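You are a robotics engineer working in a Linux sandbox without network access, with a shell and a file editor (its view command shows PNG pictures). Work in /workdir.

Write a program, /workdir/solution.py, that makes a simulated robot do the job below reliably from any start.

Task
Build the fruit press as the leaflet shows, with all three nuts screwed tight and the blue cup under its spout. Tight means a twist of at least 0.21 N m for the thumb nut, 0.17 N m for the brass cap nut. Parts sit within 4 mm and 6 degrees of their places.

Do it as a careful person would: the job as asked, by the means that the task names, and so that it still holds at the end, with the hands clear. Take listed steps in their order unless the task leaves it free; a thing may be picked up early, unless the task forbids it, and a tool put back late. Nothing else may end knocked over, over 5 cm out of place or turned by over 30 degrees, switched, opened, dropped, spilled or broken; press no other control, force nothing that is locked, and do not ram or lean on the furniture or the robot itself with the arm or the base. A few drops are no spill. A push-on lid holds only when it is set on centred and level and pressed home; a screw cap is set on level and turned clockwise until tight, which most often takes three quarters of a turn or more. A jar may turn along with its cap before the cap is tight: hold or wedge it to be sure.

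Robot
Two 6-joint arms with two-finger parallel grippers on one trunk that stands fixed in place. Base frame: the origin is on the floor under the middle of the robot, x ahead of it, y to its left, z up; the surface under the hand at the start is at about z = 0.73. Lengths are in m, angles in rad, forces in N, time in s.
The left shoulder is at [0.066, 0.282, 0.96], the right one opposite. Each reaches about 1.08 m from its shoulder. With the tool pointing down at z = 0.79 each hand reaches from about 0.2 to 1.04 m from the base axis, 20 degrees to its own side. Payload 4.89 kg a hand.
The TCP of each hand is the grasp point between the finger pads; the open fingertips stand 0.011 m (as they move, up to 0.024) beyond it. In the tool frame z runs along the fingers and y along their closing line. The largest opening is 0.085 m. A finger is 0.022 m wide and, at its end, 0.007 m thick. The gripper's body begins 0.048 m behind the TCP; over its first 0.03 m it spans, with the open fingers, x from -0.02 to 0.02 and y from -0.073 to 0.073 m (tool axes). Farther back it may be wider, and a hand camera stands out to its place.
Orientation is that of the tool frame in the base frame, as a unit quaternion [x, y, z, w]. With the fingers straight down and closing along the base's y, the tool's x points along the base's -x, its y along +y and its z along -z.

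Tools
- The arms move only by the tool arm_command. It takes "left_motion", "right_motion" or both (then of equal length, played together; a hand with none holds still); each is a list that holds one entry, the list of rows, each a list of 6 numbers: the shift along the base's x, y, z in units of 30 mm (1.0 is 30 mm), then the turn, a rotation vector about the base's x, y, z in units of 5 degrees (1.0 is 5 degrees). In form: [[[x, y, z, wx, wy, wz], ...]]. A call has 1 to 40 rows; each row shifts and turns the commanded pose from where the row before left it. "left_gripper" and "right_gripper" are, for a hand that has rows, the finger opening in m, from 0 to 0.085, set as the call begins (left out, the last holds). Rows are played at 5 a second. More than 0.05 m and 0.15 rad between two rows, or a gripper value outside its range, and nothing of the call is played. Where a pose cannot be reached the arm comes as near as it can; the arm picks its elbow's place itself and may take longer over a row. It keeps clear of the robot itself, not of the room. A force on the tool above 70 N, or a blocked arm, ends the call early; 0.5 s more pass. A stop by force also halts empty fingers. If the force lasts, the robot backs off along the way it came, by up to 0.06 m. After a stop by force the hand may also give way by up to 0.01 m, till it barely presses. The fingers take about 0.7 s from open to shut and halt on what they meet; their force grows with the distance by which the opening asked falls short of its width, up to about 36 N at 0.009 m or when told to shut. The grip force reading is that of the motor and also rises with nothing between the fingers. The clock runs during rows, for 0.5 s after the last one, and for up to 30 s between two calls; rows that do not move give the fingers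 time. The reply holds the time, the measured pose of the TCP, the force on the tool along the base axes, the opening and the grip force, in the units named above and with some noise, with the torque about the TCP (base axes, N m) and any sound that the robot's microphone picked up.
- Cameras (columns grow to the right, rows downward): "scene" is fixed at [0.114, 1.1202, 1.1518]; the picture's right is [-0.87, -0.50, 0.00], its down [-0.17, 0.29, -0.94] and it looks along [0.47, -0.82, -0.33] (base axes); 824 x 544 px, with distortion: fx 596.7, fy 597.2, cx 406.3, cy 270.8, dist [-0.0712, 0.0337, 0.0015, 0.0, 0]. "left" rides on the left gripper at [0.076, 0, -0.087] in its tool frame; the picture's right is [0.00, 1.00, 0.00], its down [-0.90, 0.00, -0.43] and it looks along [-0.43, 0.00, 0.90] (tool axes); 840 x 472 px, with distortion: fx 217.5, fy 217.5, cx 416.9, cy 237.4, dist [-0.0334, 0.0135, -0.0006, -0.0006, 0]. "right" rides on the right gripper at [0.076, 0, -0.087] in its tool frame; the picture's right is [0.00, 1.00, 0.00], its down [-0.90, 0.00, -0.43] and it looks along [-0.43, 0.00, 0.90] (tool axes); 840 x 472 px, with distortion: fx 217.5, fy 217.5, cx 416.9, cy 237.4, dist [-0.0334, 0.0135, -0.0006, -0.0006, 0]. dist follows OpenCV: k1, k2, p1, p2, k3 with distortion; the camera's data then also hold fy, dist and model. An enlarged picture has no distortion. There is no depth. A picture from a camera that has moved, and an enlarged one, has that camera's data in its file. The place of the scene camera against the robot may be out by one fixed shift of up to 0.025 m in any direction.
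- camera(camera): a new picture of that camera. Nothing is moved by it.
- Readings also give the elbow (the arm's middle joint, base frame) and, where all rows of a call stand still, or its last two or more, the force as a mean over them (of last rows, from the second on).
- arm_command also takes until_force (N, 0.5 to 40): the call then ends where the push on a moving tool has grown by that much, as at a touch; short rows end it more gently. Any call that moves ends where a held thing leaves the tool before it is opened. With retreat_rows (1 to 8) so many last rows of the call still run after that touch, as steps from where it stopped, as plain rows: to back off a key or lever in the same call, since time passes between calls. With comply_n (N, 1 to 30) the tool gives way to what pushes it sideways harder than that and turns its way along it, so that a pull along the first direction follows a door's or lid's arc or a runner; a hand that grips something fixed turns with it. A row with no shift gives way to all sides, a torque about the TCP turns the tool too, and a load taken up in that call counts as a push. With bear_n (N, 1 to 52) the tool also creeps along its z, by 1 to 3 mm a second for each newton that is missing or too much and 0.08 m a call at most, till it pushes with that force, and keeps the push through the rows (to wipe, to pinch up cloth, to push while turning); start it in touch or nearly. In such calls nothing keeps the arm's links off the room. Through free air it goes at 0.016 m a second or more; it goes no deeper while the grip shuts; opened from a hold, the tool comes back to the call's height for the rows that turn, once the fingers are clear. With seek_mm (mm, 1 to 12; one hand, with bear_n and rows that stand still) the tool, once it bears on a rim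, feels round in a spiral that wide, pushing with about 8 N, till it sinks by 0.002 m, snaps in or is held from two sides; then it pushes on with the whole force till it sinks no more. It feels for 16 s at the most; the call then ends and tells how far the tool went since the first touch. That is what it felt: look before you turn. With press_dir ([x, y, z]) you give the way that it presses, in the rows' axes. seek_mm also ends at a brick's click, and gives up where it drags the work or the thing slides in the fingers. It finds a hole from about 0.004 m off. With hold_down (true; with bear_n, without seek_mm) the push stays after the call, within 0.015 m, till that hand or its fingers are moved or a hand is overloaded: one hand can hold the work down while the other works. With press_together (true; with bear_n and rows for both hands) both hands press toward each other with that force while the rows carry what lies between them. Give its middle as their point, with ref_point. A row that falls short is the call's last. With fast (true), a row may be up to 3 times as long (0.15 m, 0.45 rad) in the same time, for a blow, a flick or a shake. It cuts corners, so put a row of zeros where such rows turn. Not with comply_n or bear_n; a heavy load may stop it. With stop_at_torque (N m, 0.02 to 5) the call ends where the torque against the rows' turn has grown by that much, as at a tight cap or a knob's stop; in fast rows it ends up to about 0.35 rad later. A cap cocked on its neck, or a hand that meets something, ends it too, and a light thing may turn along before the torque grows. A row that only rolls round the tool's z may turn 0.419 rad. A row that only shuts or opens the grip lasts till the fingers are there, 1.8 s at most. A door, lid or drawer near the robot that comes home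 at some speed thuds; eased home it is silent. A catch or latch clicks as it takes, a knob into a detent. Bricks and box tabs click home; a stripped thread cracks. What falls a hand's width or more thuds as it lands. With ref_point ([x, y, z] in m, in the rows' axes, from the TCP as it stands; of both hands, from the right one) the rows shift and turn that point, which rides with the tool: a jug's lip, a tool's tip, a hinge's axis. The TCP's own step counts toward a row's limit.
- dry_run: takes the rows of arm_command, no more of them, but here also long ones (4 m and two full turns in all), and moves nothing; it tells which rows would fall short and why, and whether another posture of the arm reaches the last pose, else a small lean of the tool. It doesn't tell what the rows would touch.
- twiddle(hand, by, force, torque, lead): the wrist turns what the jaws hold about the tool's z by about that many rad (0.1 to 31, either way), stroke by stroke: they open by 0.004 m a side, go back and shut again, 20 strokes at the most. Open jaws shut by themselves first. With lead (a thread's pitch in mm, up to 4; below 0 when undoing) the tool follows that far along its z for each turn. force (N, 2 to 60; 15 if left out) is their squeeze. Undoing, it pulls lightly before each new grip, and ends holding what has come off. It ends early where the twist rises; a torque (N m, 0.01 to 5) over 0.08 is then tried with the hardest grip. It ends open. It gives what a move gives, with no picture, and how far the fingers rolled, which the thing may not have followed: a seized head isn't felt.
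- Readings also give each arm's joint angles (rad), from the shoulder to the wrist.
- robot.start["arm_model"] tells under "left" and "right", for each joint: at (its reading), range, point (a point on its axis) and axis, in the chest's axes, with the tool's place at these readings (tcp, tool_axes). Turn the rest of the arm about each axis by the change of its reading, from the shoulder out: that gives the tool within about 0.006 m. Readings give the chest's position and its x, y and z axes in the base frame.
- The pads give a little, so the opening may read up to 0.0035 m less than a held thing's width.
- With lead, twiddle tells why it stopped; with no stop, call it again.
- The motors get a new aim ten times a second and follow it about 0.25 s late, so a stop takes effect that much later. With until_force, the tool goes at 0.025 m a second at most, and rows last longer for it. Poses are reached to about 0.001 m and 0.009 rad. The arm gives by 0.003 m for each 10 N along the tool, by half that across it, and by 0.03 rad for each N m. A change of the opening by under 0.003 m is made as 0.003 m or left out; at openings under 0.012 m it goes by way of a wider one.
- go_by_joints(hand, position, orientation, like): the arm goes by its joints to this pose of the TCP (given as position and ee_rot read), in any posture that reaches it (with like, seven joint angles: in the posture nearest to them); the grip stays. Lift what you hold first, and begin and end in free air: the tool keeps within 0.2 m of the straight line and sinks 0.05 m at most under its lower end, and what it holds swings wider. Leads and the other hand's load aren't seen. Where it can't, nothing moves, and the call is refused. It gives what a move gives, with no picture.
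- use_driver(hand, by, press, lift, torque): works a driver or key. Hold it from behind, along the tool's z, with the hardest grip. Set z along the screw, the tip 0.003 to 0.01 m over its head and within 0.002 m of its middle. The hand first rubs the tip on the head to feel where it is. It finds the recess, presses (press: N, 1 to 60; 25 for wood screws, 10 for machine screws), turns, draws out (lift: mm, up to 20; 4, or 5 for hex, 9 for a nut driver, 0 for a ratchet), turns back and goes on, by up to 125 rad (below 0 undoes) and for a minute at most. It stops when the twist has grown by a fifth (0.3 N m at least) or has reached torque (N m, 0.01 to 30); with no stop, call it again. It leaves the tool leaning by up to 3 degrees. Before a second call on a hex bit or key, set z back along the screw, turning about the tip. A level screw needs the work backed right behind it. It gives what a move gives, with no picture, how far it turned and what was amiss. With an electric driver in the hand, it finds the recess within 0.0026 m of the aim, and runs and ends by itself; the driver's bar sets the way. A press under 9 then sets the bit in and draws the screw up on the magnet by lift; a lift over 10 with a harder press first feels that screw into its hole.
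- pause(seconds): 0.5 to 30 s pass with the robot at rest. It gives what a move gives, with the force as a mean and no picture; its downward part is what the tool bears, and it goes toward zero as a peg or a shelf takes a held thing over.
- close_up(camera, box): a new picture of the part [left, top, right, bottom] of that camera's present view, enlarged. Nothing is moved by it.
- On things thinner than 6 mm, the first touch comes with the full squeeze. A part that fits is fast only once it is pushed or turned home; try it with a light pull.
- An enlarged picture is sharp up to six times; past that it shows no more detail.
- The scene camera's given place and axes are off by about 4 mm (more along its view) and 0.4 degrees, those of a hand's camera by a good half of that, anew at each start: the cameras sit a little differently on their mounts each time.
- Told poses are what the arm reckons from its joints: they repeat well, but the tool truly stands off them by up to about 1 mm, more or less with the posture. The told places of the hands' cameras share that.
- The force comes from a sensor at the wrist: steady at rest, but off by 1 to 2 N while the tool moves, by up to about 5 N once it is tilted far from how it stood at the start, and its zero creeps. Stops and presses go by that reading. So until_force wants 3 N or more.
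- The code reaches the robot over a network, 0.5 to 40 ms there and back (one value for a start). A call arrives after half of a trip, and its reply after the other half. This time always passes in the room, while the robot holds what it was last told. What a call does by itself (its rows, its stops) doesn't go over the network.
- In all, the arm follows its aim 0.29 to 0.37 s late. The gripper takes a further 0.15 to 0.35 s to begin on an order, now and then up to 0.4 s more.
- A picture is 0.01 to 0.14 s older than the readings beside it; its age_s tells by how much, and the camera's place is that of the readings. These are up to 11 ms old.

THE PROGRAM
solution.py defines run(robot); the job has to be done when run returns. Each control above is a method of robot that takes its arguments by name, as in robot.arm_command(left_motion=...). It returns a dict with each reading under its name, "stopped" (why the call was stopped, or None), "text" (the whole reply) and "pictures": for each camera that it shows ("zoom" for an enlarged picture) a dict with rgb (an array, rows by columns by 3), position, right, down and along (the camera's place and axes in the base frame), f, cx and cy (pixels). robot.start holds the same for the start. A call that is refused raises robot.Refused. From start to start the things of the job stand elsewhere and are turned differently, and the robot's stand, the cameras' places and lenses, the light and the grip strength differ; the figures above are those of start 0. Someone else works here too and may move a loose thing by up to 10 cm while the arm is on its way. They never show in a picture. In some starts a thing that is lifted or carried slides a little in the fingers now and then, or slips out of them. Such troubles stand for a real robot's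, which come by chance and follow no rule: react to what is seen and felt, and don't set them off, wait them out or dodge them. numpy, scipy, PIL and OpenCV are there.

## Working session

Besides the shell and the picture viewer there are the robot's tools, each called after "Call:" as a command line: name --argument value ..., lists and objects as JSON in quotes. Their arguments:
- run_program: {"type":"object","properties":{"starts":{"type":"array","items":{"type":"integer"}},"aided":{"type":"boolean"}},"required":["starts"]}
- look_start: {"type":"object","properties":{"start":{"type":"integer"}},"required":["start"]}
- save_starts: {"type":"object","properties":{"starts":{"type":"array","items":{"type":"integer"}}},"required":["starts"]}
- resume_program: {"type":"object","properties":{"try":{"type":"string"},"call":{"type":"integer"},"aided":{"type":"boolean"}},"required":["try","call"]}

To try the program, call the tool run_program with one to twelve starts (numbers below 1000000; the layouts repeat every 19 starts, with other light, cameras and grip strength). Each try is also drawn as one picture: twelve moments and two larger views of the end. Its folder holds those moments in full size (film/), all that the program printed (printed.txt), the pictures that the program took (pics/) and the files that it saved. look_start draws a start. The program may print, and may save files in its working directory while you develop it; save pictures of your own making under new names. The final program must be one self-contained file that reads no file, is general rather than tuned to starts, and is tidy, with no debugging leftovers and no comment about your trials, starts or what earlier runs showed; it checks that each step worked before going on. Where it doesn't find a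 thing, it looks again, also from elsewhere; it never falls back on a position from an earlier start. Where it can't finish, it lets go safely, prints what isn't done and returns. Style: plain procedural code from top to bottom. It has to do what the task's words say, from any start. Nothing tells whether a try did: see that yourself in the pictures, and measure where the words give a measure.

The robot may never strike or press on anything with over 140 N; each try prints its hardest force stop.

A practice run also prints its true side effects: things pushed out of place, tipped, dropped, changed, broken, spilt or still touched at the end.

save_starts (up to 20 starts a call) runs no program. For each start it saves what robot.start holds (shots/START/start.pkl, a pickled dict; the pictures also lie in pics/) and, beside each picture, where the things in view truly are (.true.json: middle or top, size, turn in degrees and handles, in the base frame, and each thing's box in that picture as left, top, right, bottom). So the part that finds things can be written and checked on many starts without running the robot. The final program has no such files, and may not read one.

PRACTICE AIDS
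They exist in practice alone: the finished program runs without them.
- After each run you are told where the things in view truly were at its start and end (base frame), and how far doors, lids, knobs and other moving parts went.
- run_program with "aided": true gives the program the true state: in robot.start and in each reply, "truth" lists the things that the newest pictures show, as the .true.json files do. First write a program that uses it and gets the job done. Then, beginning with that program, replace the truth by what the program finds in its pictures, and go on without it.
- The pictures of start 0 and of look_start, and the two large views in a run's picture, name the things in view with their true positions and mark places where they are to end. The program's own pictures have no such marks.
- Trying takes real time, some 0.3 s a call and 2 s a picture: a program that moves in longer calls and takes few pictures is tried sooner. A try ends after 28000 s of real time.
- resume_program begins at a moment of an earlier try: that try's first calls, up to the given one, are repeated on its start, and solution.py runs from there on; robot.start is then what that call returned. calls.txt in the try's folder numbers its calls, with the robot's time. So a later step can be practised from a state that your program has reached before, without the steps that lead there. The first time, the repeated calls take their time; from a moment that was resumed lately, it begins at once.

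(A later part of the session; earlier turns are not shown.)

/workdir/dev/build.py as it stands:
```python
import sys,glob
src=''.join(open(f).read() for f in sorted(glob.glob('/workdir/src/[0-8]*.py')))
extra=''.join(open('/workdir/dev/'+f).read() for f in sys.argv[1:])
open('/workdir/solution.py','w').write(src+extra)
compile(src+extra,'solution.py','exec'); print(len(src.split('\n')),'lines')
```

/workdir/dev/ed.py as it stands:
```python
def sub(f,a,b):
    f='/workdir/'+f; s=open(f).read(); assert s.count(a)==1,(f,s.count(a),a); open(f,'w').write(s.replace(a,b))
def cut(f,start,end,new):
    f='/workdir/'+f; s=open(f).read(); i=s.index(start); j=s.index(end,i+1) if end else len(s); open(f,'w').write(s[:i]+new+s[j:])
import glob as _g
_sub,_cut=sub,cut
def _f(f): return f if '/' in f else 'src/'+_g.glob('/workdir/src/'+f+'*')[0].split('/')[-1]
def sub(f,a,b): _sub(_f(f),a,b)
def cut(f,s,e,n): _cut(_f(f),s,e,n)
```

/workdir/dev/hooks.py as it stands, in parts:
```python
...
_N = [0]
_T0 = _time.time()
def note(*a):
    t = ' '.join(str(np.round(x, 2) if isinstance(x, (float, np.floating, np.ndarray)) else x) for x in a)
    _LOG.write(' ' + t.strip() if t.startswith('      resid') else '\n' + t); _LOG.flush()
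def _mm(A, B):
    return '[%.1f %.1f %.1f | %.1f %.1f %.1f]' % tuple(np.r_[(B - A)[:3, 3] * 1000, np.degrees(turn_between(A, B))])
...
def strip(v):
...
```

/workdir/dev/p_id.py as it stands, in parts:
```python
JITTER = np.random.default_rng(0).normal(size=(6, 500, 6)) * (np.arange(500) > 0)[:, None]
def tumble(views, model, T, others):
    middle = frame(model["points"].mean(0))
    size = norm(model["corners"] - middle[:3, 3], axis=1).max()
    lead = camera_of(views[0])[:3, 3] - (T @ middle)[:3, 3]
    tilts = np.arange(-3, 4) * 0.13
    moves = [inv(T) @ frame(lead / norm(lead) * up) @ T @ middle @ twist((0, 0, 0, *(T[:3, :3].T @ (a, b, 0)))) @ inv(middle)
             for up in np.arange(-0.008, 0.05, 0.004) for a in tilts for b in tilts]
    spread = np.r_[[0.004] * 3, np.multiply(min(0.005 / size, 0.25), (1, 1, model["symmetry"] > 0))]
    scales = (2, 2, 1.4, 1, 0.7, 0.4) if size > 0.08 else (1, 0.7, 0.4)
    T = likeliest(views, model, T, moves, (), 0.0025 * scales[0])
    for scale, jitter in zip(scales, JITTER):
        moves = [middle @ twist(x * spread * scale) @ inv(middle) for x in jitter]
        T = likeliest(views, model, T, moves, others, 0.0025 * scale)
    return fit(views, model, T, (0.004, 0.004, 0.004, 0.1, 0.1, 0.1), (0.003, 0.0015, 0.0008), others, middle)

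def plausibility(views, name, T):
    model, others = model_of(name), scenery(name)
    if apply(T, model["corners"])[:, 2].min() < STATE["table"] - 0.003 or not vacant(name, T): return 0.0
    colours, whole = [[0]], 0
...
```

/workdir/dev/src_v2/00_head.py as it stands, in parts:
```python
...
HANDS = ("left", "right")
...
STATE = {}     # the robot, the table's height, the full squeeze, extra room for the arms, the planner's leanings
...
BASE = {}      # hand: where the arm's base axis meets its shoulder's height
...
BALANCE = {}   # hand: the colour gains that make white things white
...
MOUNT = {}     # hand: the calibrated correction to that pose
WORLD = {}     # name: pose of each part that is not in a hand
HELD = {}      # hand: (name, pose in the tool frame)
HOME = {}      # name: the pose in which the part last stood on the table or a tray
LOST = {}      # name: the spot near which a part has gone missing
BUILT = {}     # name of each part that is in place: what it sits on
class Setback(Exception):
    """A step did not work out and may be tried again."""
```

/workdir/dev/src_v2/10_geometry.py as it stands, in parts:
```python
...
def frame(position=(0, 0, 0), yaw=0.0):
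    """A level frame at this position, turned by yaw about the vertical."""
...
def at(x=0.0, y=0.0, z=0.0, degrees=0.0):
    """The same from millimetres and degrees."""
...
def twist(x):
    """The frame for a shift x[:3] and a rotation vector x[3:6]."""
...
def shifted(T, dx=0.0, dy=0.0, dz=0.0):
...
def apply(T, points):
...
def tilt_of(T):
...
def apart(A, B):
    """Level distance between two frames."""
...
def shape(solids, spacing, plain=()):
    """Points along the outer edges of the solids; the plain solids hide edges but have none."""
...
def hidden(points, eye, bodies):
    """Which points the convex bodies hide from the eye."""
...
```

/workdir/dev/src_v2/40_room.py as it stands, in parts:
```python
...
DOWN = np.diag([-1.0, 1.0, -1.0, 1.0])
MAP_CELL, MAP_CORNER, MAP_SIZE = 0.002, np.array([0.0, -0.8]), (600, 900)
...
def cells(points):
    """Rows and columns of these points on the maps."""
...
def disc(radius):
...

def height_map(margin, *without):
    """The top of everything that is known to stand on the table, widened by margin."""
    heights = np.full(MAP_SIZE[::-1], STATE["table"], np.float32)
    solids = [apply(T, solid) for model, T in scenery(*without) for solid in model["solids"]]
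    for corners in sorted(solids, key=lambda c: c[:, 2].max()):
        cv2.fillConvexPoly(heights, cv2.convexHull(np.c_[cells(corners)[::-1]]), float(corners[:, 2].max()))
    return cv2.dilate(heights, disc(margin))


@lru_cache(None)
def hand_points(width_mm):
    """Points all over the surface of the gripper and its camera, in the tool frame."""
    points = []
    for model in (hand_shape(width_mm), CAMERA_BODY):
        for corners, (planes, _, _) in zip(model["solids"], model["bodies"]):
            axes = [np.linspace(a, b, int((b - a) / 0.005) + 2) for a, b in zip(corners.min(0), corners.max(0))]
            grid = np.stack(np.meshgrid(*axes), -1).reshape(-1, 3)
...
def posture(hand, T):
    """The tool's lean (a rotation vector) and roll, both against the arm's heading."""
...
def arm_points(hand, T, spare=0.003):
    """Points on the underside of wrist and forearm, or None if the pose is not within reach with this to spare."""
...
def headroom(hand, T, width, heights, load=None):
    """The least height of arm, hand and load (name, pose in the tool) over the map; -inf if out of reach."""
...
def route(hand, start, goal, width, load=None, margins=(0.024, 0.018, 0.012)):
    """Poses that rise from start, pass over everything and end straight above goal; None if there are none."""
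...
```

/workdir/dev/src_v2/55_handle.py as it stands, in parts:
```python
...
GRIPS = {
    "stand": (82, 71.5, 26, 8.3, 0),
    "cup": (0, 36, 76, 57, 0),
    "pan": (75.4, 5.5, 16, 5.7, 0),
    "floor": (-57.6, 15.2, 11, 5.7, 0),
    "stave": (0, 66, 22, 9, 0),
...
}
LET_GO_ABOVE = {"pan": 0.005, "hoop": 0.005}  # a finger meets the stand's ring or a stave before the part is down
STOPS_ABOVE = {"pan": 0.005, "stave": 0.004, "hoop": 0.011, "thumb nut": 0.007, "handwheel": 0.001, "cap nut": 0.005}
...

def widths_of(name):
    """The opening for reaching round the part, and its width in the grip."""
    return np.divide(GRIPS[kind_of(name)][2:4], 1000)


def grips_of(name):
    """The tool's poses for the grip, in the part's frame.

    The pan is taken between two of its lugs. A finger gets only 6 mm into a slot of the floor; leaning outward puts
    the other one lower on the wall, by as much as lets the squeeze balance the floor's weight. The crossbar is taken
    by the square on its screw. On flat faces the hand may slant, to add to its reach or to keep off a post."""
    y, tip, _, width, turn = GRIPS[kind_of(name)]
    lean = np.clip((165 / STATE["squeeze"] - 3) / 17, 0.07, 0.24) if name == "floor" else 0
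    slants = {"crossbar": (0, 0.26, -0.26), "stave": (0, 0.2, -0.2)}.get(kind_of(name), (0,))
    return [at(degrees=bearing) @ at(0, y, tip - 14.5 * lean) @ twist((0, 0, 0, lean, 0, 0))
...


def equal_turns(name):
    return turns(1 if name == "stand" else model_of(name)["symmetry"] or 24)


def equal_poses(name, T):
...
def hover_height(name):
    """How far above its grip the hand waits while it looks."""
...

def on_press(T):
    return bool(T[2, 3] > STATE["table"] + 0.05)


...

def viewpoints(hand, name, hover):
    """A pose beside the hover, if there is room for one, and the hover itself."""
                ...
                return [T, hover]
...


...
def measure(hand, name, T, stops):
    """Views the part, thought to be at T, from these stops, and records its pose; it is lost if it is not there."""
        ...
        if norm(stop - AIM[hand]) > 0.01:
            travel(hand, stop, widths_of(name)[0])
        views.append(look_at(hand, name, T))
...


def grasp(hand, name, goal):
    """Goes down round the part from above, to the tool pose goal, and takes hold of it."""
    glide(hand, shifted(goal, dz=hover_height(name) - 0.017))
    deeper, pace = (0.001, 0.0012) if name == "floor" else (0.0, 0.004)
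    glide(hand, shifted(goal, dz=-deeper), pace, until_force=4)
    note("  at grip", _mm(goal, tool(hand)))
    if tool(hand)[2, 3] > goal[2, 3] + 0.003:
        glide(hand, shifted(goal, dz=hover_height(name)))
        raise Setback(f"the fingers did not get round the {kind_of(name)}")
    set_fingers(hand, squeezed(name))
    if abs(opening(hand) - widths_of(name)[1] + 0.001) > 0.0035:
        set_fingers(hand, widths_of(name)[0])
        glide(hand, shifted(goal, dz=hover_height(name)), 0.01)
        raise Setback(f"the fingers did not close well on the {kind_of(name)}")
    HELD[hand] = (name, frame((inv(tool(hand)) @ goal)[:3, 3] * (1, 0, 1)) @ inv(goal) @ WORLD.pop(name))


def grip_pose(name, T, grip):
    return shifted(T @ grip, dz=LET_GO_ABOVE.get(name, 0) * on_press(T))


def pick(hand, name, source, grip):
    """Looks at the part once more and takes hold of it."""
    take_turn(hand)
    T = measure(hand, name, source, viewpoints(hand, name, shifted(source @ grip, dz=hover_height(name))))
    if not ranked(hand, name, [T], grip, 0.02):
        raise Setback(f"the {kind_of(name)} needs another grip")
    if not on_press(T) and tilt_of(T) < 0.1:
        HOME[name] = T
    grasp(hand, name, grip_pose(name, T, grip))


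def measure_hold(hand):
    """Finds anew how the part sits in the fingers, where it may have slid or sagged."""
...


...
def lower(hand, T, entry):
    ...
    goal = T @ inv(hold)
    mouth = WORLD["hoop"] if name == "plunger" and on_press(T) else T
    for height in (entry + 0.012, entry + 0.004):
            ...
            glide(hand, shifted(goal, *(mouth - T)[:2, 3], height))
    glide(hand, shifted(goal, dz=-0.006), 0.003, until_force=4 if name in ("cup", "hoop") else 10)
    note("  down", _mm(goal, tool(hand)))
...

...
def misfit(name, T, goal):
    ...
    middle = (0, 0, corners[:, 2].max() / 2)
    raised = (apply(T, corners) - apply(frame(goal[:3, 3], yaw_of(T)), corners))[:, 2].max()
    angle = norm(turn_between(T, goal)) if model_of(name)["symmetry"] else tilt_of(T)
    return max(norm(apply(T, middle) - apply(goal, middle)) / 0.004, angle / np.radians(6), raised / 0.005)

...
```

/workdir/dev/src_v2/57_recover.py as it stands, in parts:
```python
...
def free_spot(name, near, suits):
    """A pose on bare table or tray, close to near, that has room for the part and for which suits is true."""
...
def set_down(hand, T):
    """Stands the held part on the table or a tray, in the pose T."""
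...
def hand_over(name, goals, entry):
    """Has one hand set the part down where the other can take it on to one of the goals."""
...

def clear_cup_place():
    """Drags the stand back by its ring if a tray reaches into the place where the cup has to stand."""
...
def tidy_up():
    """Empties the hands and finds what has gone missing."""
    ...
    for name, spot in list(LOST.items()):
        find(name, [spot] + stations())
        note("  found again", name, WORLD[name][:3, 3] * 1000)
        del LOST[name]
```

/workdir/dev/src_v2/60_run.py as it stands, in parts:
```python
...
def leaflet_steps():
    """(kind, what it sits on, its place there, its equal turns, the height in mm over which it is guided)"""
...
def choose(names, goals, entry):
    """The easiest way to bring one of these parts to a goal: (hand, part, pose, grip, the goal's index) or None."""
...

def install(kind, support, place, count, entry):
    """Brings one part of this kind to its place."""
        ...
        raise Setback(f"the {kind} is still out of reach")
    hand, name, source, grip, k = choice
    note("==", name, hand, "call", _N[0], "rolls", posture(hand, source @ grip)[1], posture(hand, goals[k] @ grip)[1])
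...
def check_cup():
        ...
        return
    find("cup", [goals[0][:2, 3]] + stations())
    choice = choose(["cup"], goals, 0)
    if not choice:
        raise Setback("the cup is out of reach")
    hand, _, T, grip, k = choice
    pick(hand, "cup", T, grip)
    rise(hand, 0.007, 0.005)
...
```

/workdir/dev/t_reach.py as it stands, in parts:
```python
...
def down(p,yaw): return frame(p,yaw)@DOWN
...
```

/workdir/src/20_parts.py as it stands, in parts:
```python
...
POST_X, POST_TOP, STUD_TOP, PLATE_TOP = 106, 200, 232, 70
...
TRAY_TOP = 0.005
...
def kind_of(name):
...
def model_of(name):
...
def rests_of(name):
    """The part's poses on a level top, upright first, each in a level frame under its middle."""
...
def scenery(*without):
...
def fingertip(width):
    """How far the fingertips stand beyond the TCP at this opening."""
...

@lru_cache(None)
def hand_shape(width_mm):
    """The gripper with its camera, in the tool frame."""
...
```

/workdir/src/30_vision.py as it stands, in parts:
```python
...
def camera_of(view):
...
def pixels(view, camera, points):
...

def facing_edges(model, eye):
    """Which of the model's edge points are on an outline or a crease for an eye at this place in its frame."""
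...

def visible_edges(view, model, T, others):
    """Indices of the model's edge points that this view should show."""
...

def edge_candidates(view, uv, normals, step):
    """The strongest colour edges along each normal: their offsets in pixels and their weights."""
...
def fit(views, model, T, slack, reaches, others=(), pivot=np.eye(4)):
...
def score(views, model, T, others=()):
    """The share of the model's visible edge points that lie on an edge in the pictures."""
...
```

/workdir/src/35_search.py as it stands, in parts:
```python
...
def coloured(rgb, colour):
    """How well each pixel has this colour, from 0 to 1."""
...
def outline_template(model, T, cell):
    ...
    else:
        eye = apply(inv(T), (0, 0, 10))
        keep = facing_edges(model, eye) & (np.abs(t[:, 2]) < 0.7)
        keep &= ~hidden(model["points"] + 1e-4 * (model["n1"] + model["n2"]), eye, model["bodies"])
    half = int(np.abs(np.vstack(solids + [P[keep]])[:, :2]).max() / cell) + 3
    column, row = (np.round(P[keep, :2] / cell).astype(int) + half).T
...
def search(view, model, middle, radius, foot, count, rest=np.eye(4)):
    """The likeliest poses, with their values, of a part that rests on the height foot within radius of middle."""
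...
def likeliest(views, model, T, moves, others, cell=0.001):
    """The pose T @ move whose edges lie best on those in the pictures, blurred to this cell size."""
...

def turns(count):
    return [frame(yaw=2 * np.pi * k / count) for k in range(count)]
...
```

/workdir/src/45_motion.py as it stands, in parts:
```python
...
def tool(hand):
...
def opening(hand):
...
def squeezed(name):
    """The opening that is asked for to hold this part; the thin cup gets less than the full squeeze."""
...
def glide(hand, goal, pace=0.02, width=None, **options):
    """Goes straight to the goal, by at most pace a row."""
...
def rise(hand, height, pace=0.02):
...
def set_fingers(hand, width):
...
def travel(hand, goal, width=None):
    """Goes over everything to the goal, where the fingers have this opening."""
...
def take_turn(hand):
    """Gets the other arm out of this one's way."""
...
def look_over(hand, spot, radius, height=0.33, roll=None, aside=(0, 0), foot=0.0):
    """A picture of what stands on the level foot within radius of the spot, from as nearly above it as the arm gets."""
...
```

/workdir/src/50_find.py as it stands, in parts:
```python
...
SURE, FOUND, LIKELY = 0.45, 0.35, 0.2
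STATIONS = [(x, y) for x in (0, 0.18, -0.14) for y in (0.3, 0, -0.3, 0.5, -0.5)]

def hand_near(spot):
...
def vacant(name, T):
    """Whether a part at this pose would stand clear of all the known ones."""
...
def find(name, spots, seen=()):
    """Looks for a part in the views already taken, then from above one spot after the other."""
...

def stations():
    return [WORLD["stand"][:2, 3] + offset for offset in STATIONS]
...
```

View /workdir/m.png

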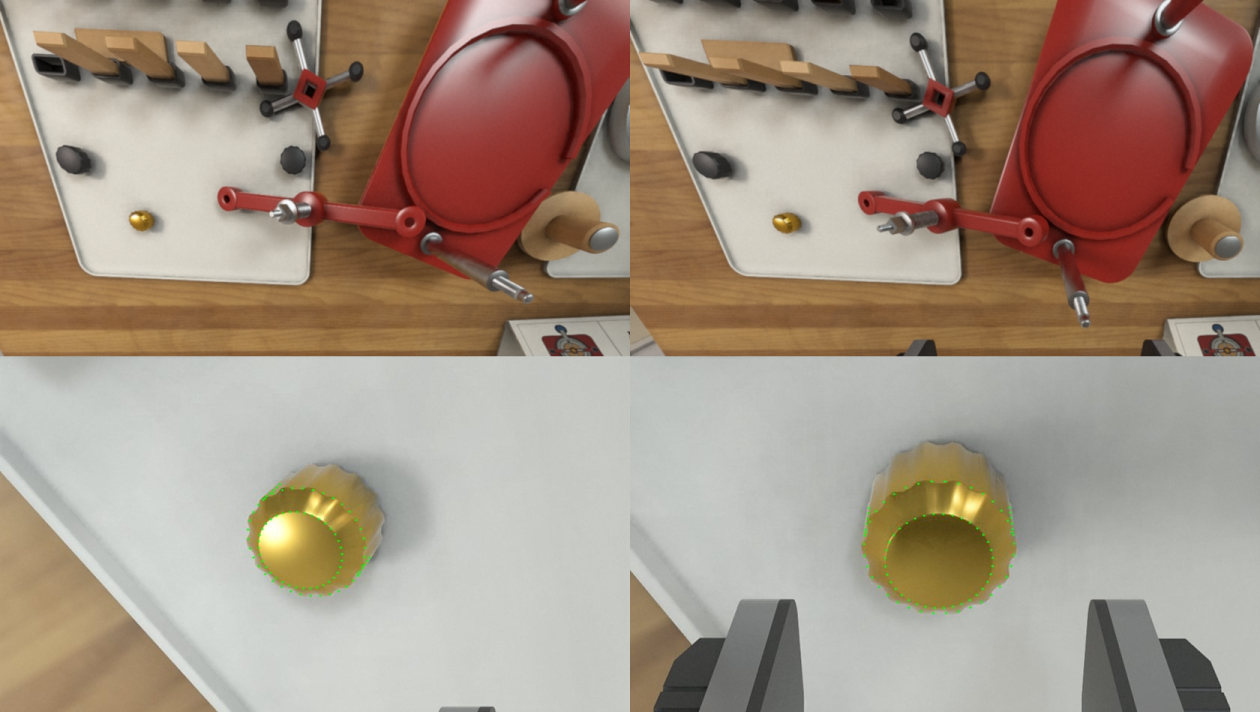

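```bash
cd /workdir; python - <<'EOF'
import sys; sys.path.insert(0,'dev')
from ed import *
# ---- vision helpers
sub('30_vision','''def visible_edges(view, model, T, others):''','''def outer_edges(model, eye):
    """The same without those that the model itself hides."""
    drawn = facing_edges(model, eye)
    drawn[drawn] = ~hidden((model["points"] + 1e-4 * (model["n1"] + model["n2"]))[drawn], eye, model["bodies"])
    return drawn


def visible_edges(view, model, T, others):''')
cut('30_vision','def facing_edges','def edge_candidates','''def outer_edges(model, eye):
    """Which of the model's edge points are on an outline or a crease for an eye at this place in its frame."""
    rays = (eye - model["points"]) / norm(eye - model["points"], axis=1)[:, None]
    f1, f2, along = ((rays * model[key]).sum(1) for key in ("n1", "n2", "tangents"))
    crease = (model["n1"] * model["n2"]).sum(1) < 0.85
    drawn = ((f1 * f2 < 0) | ((f1 > 0) & (f2 > 0) & crease)) & (np.abs(along) < 0.95)
    drawn[drawn] = ~hidden((model["points"] + 1e-4 * (model["n1"] + model["n2"]))[drawn], eye, model["bodies"])
    return drawn


def visible_edges(view, model, T, others):
    """Indices of the model's edge points that this view should show."""
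    camera, points = camera_of(view), apply(T, model["points"])
    drawn = outer_edges(model, apply(inv(T), camera[:3, 3])) & (points[:, 2] > STATE["table"] + TRAY_TOP + 0.003)
    uv = pixels(view, camera, points)
    rows, columns = view["rgb"].shape[:2]
    index = np.flatnonzero(drawn & (uv > 5).all(1) & (uv < (columns - 6, rows - 6)).all(1))
    for other, W in list(others) + view["fingers"]:
        index = index[~hidden(apply(inv(W), points[index]), apply(inv(W), camera[:3, 3]), other["bodies"])]
    return index


''')
sub('30_vision','''    camera, points = camera_of(view), apply(T, model["points"])
''','''    camera, points = camera_of(view), apply(T, model["points"] + 1e-4 * (model["n1"] + model["n2"]))
''')
sub('35_search','''        eye = apply(inv(T), (0, 0, 10))
        keep = facing_edges(model, eye) & (np.abs(t[:, 2]) < 0.7)
        keep &= ~hidden(model["points"] + 1e-4 * (model["n1"] + model["n2"]), eye, model["bodies"])
''','''        keep = outer_edges(model, apply(inv(T), (0, 0, 10))) & (np.abs(t[:, 2]) < 0.7)
''')
sub('35_search','''def turns(count):''','''def tumble(views, model, T, others):
    """The pose near T, however raised or tilted, that fits the views best, and its score."""
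    middle = frame(model["points"].mean(0))
    size = norm(model["corners"] - middle[:3, 3], axis=1).max()
    ray = camera_of(views[0])[:3, 3] - (T @ middle)[:3, 3]
    tilts = [middle @ twist((0, 0, 0, *T[:3, :3].T @ (a, b, 0))) @ inv(middle)
             for a in np.arange(-3, 4) * 0.13 for b in np.arange(-3, 4) * 0.13]
    lifts = [inv(T) @ frame(ray / norm(ray) * lift) @ T for lift in np.arange(-0.008, 0.05, 0.004)]
    scales = (2, 2, 1.4, 1, 0.7, 0.4) if size > 0.08 else (1, 0.7, 0.4)
    T = likeliest(views, model, T, [lift @ tilt for lift in lifts for tilt in tilts], (), 0.0025 * scales[0])
    spread = np.r_[[0.004] * 3, np.multiply(min(0.005 / size, 0.25), (1, 1, model["symmetry"] > 0))]
    for k, scale in enumerate(scales):
        steps = np.vstack([np.zeros(6), np.random.default_rng(k).normal(0, scale * spread, (500, 6))])
        T = likeliest(views, model, T, [middle @ twist(x) @ inv(middle) for x in steps], others, 0.0025 * scale)
    return fit(views, model, T, (0.004, 0.004, 0.004, 0.1, 0.1, 0.1), (0.003, 0.0015, 0.0008), others, middle)


def turns(count):''')
# ---- finding lost parts
sub('50_find','''def stations():''','''def credit(views, name, T):
    """How far a pose can be believed: the part has room there, is mostly in sight and has its own colour."""
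    model = model_of(name)
    if apply(T, model["corners"])[:, 2].min() < STATE["table"] - 0.003 or not vacant(name, T):
        return 0.0
    inside = apply(T, model["points"] - 0.0012 * (model["n1"] + model["n2"]))
    colours, whole = [0.0], 0
    for view in views:
        uv = pixels(view, camera_of(view), inside[visible_edges(view, model, T, scenery(name))]).round().astype(int)
        column, row = np.clip(uv, 0, np.subtract(view["rgb"].shape[1::-1], 1)).T
        colours += list(coloured(view["rgb"] * BALANCE[view["hand"]], model["colour"])[row, column])
        whole += outer_edges(model, apply(inv(T), camera_of(view)[:3, 3])).sum()
    return min(1, np.mean(colours) / 0.6) * min(1, len(colours) / whole / 0.7)


def identify(views, name, places, guesses=()):
    """(score, pose) of the part's likeliest poses, any way up, at these places (middle, radius, foot); best first."""
    model = model_of(name)
    matches = [match for rest in rests_of(name) for middle, radius, foot in places
               for match in search(views[0], model, middle, radius, STATE["table"] + foot, 4, rest)]
    guesses = list(guesses) + [T for T, _ in sorted(matches, key=lambda match: -match[1])[:14]]
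    fits = [tumble(views, model, T, scenery(name)) for T in guesses]
    return sorted(((quality * credit(views, name, T), T) for T, quality in fits), key=lambda match: -match[0])


def recover(name, near):
    """Finds a part that has fallen or been moved, from high over one spot after the other and then from close by."""
    corners, stand = model_of(name)["corners"], WORLD.get("stand", np.eye(4))[:2, 3]
    size = norm(corners - corners.mean(0), axis=1).max()
    spots = [near + 0.22 * np.array([0.87 * i, j + i % 2 / 2]) for i in range(-2, 3) for j in range(-3, 4)]
    for spot in sorted(spots, key=lambda spot: norm(spot - near))[:19]:
        if spot is not near and not stand[0] - 0.33 < spot[0] < stand[0] + 0.36:
            continue
        try:
            views = [look_over(hand_near(spot), spot, 0.17, 0.3, aside=aside) for aside in ASIDES]
            feet = {0.07, *(top_of(other) for other in ("floor", "plunger", "hoop") if other in BUILT)}
            places = [(spot, 0.15, TRAY_TOP)] + [(stand, 0.12, foot) for foot in feet if norm(spot - stand) < 0.2]
            rough = [T for value, T in identify(views, name, places)[:3] if value > LIKELY]
            keep("wide" + name, views, [(model_of(name), T) for T in rough[:1]], scenery(name))
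            if not rough:
                continue
            middle = apply(rough[0], corners.mean(0))[:2]
            foot = max(0, apply(rough[0], corners)[:, 2].min() - STATE["table"])
            views = [look_over(hand_near(middle), middle, size + 0.01, 0.1 + size, aside=aside, foot=foot)
                     for aside in ASIDES]
        except Setback:
            continue
        matches = identify(views, name, [(middle, 0.02, foot)], rough)
        keep("close" + name, views, [(model_of(name), matches[0][1])], scenery(name))
        note("  identified", name, *["%.2f t%.0f" % (q, np.degrees(tilt_of(T))) for q, T in matches[:6]], (middle, foot, rough, views))
        if matches[0][0] > FOUND:
            WORLD[name] = matches[0][1]
            return
    raise Setback(f"the {kind_of(name)} is nowhere to be seen")


def stations():''')
sub('50_find','''            feet = {0.07, *(top_of(other) for other in ("floor", "plunger", "hoop") if other in BUILT)}
''','''            feet = [PLATE_TOP / 1000] + [WORLD[other][2, 3] + model_of(other)["level"] - STATE["table"]
                                         for other in ("floor", "hoop") if other in BUILT]
''')
sub('50_find','''        if spot is not near and not stand[0] - 0.33 < spot[0] < stand[0] + 0.36:
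''','''        if norm(spot - near) > 0.01 and not 0.25 < spot[0] < 0.95:
''')
sub('50_find','''STATIONS = ''','''ASIDES = ((0, 0), (-0.03, 0.09), (-0.03, -0.09))
STATIONS = ''')
# ---- grips
sub('55_handle','''LET_GO_ABOVE =''','''# kind: the height (mm) on its axis at which a fallen part is taken, and the opening and width for closing along its x
ACROSS = {"cup": (44, 76, 57), "stave": (76, 34, 24), "plunger": (62, 48, 32), "crossbar": (43, 34, 14.4),
          "thumb nut": (13.5, 44, 29.8), "cap nut": (8.5, 39, 24.8)}
LET_GO_ABOVE =''')
cut('55_handle','def widths_of','def grips_of','''def widths_of(name, grip=np.eye(4)):
    """The opening for reaching round the part, and its width in the grip."""
    kind = kind_of(name)
    return np.divide(ACROSS[kind][1:] if kind in ACROSS and abs(grip[0, 1]) > 0.9 else GRIPS[kind][2:4], 1000)


''')
sub('55_handle','''def equal_turns(name):''','''def cross_grips(name, inset, slants):
    """Grips for a fallen part, slanted against its axis, with that axis by inset (mm) inside a corner of the pads."""
    grips = []
    for turn in (90, 0) if kind_of(name) == "stave" else (90,):
        tip = 1000 * fingertip(widths_of(name, at(degrees=turn))[1])
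        grips += [at(z=ACROSS[kind_of(name)][0], degrees=turn) @ twist((0, 0, 0, 0, slant, 0))
                  @ at(side * (11 - inset), 0, tip - inset, flip) @ DOWN
                  for slant in slants for side in (1, -1) for flip in (0, 180)]
    return grips


def equal_turns(name):''')
cut('55_handle','def on_press','def viewpoints','''def raised(T):
    return bool(T[2, 3] > STATE["table"] + 0.05)


def fallen(name):
    return kind_of(name) in ACROSS and tilt_of(WORLD[name]) > 0.5


def in_press(name, T):
    """Whether the pose is at or just over one of the part's places in the press."""
    places = [WORLD[support] @ place for kind, support, place, _, _ in leaflet_steps()
              if kind == kind_of(name) and support in WORLD]
    return raised(T) and tilt_of(T) < 0.3 and any(apart(T, P) < 0.012 and T[2, 3] < P[2, 3] + 0.04 for P in places)


def grip_pose(name, T, grip):
    return shifted(T @ grip, dz=LET_GO_ABOVE[name]) if name in LET_GO_ABOVE and in_press(name, T) else T @ grip


def backed(goal, T, distance):
    """The tool's pose on its way in to the goal: along the axis of a part at T, or from above if that lies down."""
    return shifted(goal, *distance * (T[:3, 2] if 0.06 < tilt_of(T) < 0.7 else np.array([0, 0, 1])))


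def ranked(hand, name, poses, grip, lift):
    """(cost, index) of the part's poses at which this grip has room, the easiest first."""
    wide, narrow = widths_of(name, grip)
    without = [name] + list(BUILT) * in_press(name, poses[0])
    options = []
    for k, pose in enumerate(poses):
        T, bottom = grip_pose(name, pose, grip), apply(pose, model_of(name)["corners"])[:, 2].min()
        if T[2, 2] > -0.45 or apply(T, hand_points(round(narrow * 1000)))[:, 2].min() < bottom + 0.0007:
            continue
        if arm_points(hand, shifted(T, dz=lift), 0.01) is None:
            continue
        tight = [headroom(hand, T, wide, height_map(margin, *without)) < 0 for margin in (0.002, 0.005, 0.012)]
        if not tight[0]:
            lean, roll = posture(hand, T)
            stretched = arm_points(hand, shifted(T, dz=lift), 0.03) is None
            cost = abs(roll - STATE["roll"]) + 12 * norm(lean) + 3 * tight[1] + 1.5 * tight[2] + 4 * stretched
            options.append((cost, k))
    return sorted(options)


def plan(hand, name, start, goals, entry, grips=None):
    """The easiest way for this hand from start to one of the goals: (cost, pose, grip, the goal's index) or None."""
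    sources = equal_poses(name, start)
    ways = []
    for grip in grips or grips_of(name):
        picks = ranked(hand, name, sources, grip, hover_height(name))
        places = ranked(hand, name, goals, grip, entry + 0.025) if picks else []
        ways += [(a + b, sources[i], grip, j) for a, i in picks[:2] for b, j in places[:2]]
    for cost, source, grip, j in sorted(ways, key=lambda way: way[0]):
        if route(hand, shifted(source @ grip, dz=0.03), shifted(goals[j] @ grip, dz=entry + 0.025),
                 widths_of(name, grip)[1], (name, inv(grip)), margins=(0.018,)):
            return cost, source, grip, j
    return None


''')
sub('55_handle','travel(hand, stop, widths_of(name)[0])','travel(hand, stop)')
cut('55_handle','def grasp','def measure_hold','''def grasp(hand, name, goal):
    """Goes down round the part to the tool pose goal, and takes hold of it."""
    T = WORLD[name]
    wide, narrow = widths_of(name, inv(T) @ goal)
    glide(hand, backed(goal, T, hover_height(name) - 0.017))
    deeper, pace = (0.001, 0.0012) if name == "floor" else (0.0, 0.004)
    glide(hand, backed(goal, T, -deeper), pace, until_force=4)
    note("  at grip", _mm(goal, tool(hand)))
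    if tool(hand)[2, 3] > goal[2, 3] + 0.003:
        glide(hand, backed(goal, T, hover_height(name)))
        raise Setback(f"the fingers did not get round the {kind_of(name)}")
    set_fingers(hand, squeezed(name))
    if abs(opening(hand) - narrow + 0.001) > 0.0035:
        set_fingers(hand, wide)
        glide(hand, backed(goal, T, hover_height(name)), 0.01)
        raise Setback(f"the fingers did not close well on the {kind_of(name)}")
    HELD[hand] = (name, frame((inv(tool(hand)) @ goal)[:3, 3] * (1, 0, 1)) @ inv(goal) @ WORLD.pop(name))


def pick(hand, name, source, grip):
    """Looks at the part once more and takes hold of it."""
    take_turn(hand)
    stops = viewpoints(hand, name, backed(source @ grip, source, hover_height(name)))
    travel(hand, stops[0], widths_of(name, grip)[0])
    T = measure(hand, name, source, stops)
    if not ranked(hand, name, [T], grip, 0.02):
        raise Setback(f"the {kind_of(name)} needs another grip")
    if not raised(T) and tilt_of(T) < 0.1:
        HOME[name] = T
    grasp(hand, name, grip_pose(name, T, grip))


''')
sub('55_handle','if name == "plunger" and on_press(T) else T','if name == "plunger" and raised(T) else T')
sub('55_handle','until_force=4 if name in ("cup", "hoop") else 10)','until_force=10 if raised(T) and name != "hoop" else 4)')
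sub('55_handle','''    set_fingers(hand, widths_of(name)[0])
    rise(hand, hover_height(name), 0.01)''','''    set_fingers(hand, widths_of(name, inv(hold))[0])
    rise(hand, hover_height(name), 0.01)''')
sub('55_handle','''    raised = (apply(T, corners)''','''    lifted = (apply(T, corners)''')
sub('55_handle','np.radians(6), raised / 0.005)','np.radians(6), lifted / 0.005)')
# ---- cached height maps
cut('40_room','def height_map','@lru_cache(None)\ndef hand_points','''def height_map(margin, *without):
    """The top of everything that is known to stand on the table, widened by margin."""
    things = tuple((name, T.tobytes()) for name, T in WORLD.items() if name not in without)
    return drawn_map(things, STATE["table"], margin)


@lru_cache(12)
def drawn_map(things, table, margin):
    heights = np.full(MAP_SIZE[::-1], table, np.float32)
    solids = [apply(np.frombuffer(T).reshape(4, 4), solid) for name, T in things for solid in model_of(name)["solids"]]
    for corners in sorted(solids, key=lambda c: c[:, 2].max()):
        cv2.fillConvexPoly(heights, cv2.convexHull(np.c_[cells(corners)[::-1]]), float(corners[:, 2].max()))
    return cv2.dilate(heights, disc(margin))


''')
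# ---- setting upright
sub('57_recover','''def clear_cup_place():''','''def turning(name, goals):
    """A way to bring a fallen part to one of the goals, with the hand slanted: (hand, pose, grip, goal) or None."""
    T = WORLD[name]
    slants = (tilt_of(T) + tilt_of(goals[0])) / 2 + np.array([0, -0.17, 0.17, -0.4, 0.4])
    for inset in (8, 5.5, 3.5, 2):
        for hand in sorted(HANDS, key=lambda hand: norm(T[:3, 3] - BASE[hand])):
            way = plan(hand, name, T, goals, 0.02, cross_grips(name, inset, slants))
            if way:
                return hand, way[1], way[2], goals[way[3]]
    return None


def set_upright(name):
    """Stands a fallen part up. One that is upside down or hemmed in is first laid down in an open place."""
    way = turning(name, equal_poses(name, HOME[name]))
    if not way:
        heights = height_map(0.11, name)
        spot = free_spot(name, WORLD[name][:2, 3], lambda T: heights[cells(T[None, :3, 3])] < STATE["table"] + 0.04
                         and 0.35 < norm(T[:2, 3] - BASE[hand_near(T[:2, 3])][:2]) < 0.68)
        ways = (turning(name, [spot @ turn @ rest for turn in turns(12)]) for rest in rests_of(name))
        way = next(filter(None, ways), None)
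    if not way:
        raise Setback(f"there is no room to take up the fallen {kind_of(name)}")
    hand, source, grip, goal = way
    note("== upright", name, hand, "call", _N[0], np.degrees([tilt_of(source), tilt_of(goal), np.pi - tilt_of(source @ grip), np.pi - tilt_of(goal @ grip)]), goal[:3, 3])
    pick(hand, name, source, grip)
    rise(hand, 0.03, 0.008)
    set_down(hand, goal)
    LOST[name] = WORLD.pop(name)[:2, 3]
    tidy_up()


def clear_cup_place():''')
sub('57_recover','find(name, [spot] + stations())','recover(name, spot)')
sub('57_recover','WORLD[name][:3, 3] * 1000)','WORLD[name][:3, 3] * 1000, np.degrees(tilt_of(WORLD[name])))')
cut('60_run','def install','    hand, name, source, grip, k = choice','''def prepare(kind, goals, entry):
    """Chooses the part to take next, as choose does, after standing it up or handing it over if it needs that."""
    for _ in range(6):
        names = sorted((name for name in WORLD if kind_of(name) == kind and name not in BUILT), key=lambda name: (
            not raised(WORLD[name]), fallen(name), norm(WORLD[name][:3, 3] - BASE["left"])))
        choice = not fallen(names[0]) and choose([name for name in names if not fallen(name)], goals, entry)
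        if choice:
            return choice
        tilted = [name for name in names if kind in ACROSS and tilt_of(WORLD[name]) > 0.15]
        if tilted:
            set_upright(tilted[0])
        else:
            hand_over(names[0], goals, entry)
    raise Setback(f"the {kind} is still out of reach")


def install(kind, support, place, count, entry):
    """Brings one part of this kind to its place."""
    entry /= 1000
    places = [place @ turn for turn in turns(count)]
    goals = [WORLD[support] @ place for place in places]
''')
sub('60_run','hand, name, source, grip, k = choice','hand, name, source, grip, k = prepare(kind, goals, entry)')
sub('60_run','''    find("cup", [goals[0][:2, 3]] + stations())
    choice = choose(["cup"], goals, 0)
    if not choice:
        raise Setback("the cup is out of reach")
    hand, _, T, grip, k = choice
''','''    BUILT.pop("cup", None)
    LOST["cup"] = WORLD.pop("cup")[:2, 3]
    tidy_up()
    hand, _, T, grip, k = prepare("cup", goals, 0)
''')
sub('dev/hooks.py',"def note(*a):\n","def note(*a):\n    if a and isinstance(a[0], str) and a[0] == '  identified':\n        m, f, r, v = a[-1]; a = a[:-1]; _pk.dump(dict(name=a[1], middle=m, foot=f, rough=r, views=[strip(x) for x in v], WORLD=dict(WORLD), MOUNT=dict(MOUNT), BALANCE=dict(BALANCE), table=STATE['table']), open('close%04d.pkl' % _N[0], 'wb'))\n")
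EOF
grep -n "on_press" src/*; python dev/build.py hooks.py x_steps.py; python dev/names.py 2>&1 | tail
```

```text
1691 lines
UNDEFINED keep overlay
unused globals ['run']
long lines [190, 763, 1700, 1712, 1718, 1738, 1742, 1744]
```

```bash
cd /workdir; ls; wc -l src/*; cat dev/cfg.json; cat dev/build.py; ls dev
```

```text
dev
m.png
m1.png
m2.png
m3.png
pics
runs
shots
solution.py
src
start0
   35 src/00_head.py
  123 src/10_geometry.py
  130 src/20_parts.py
  148 src/30_vision.py
  136 src/35_search.py
  122 src/40_room.py
  175 src/45_motion.py
  186 src/50_find.py
  370 src/55_handle.py
  142 src/57_recover.py
  123 src/60_run.py
 1690 total
{"count":8}
import sys,glob
src=''.join(open(f).read() for f in sorted(glob.glob('/workdir/src/[0-8]*.py')))
extra=''.join(open('/workdir/dev/'+f).read() for f in sys.argv[1:])
open('/workdir/solution.py','w').write(src+extra)
compile(src+extra,'solution.py','exec'); print(len(src.split('\n')),'lines')
D17.pkl
F2.pkl
L17.pkl
S17.pkl
base0.py
build.py
cfg.json
draw.py
ed.py
eng.py
fit2.py
fit3.py
fit4.py
fitL.py
fitR.py
hooks.py
lg.sh
mem.txt
mont.py
names.py
p_floor.py
p_hoop.py
p_hoop2.py
p_hoop3.py
p_hoop4.py
p_id.py
p_small.py
shapefit.py
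src_v1
src_v2
t_a.py
t_arm.py
t_b.py
t_cal.py
t_col.py
t_cup.py
t_drop.py
t_hold.py
t_id.py
t_idv.py
t_plan.py
t_reach.py
t_search.py
t_sim.py
t_surv.py
tools.py
x_drop.py
x_gather.py
x_grip.py
x_reach.py
x_shapes.py
x_steps.py
```

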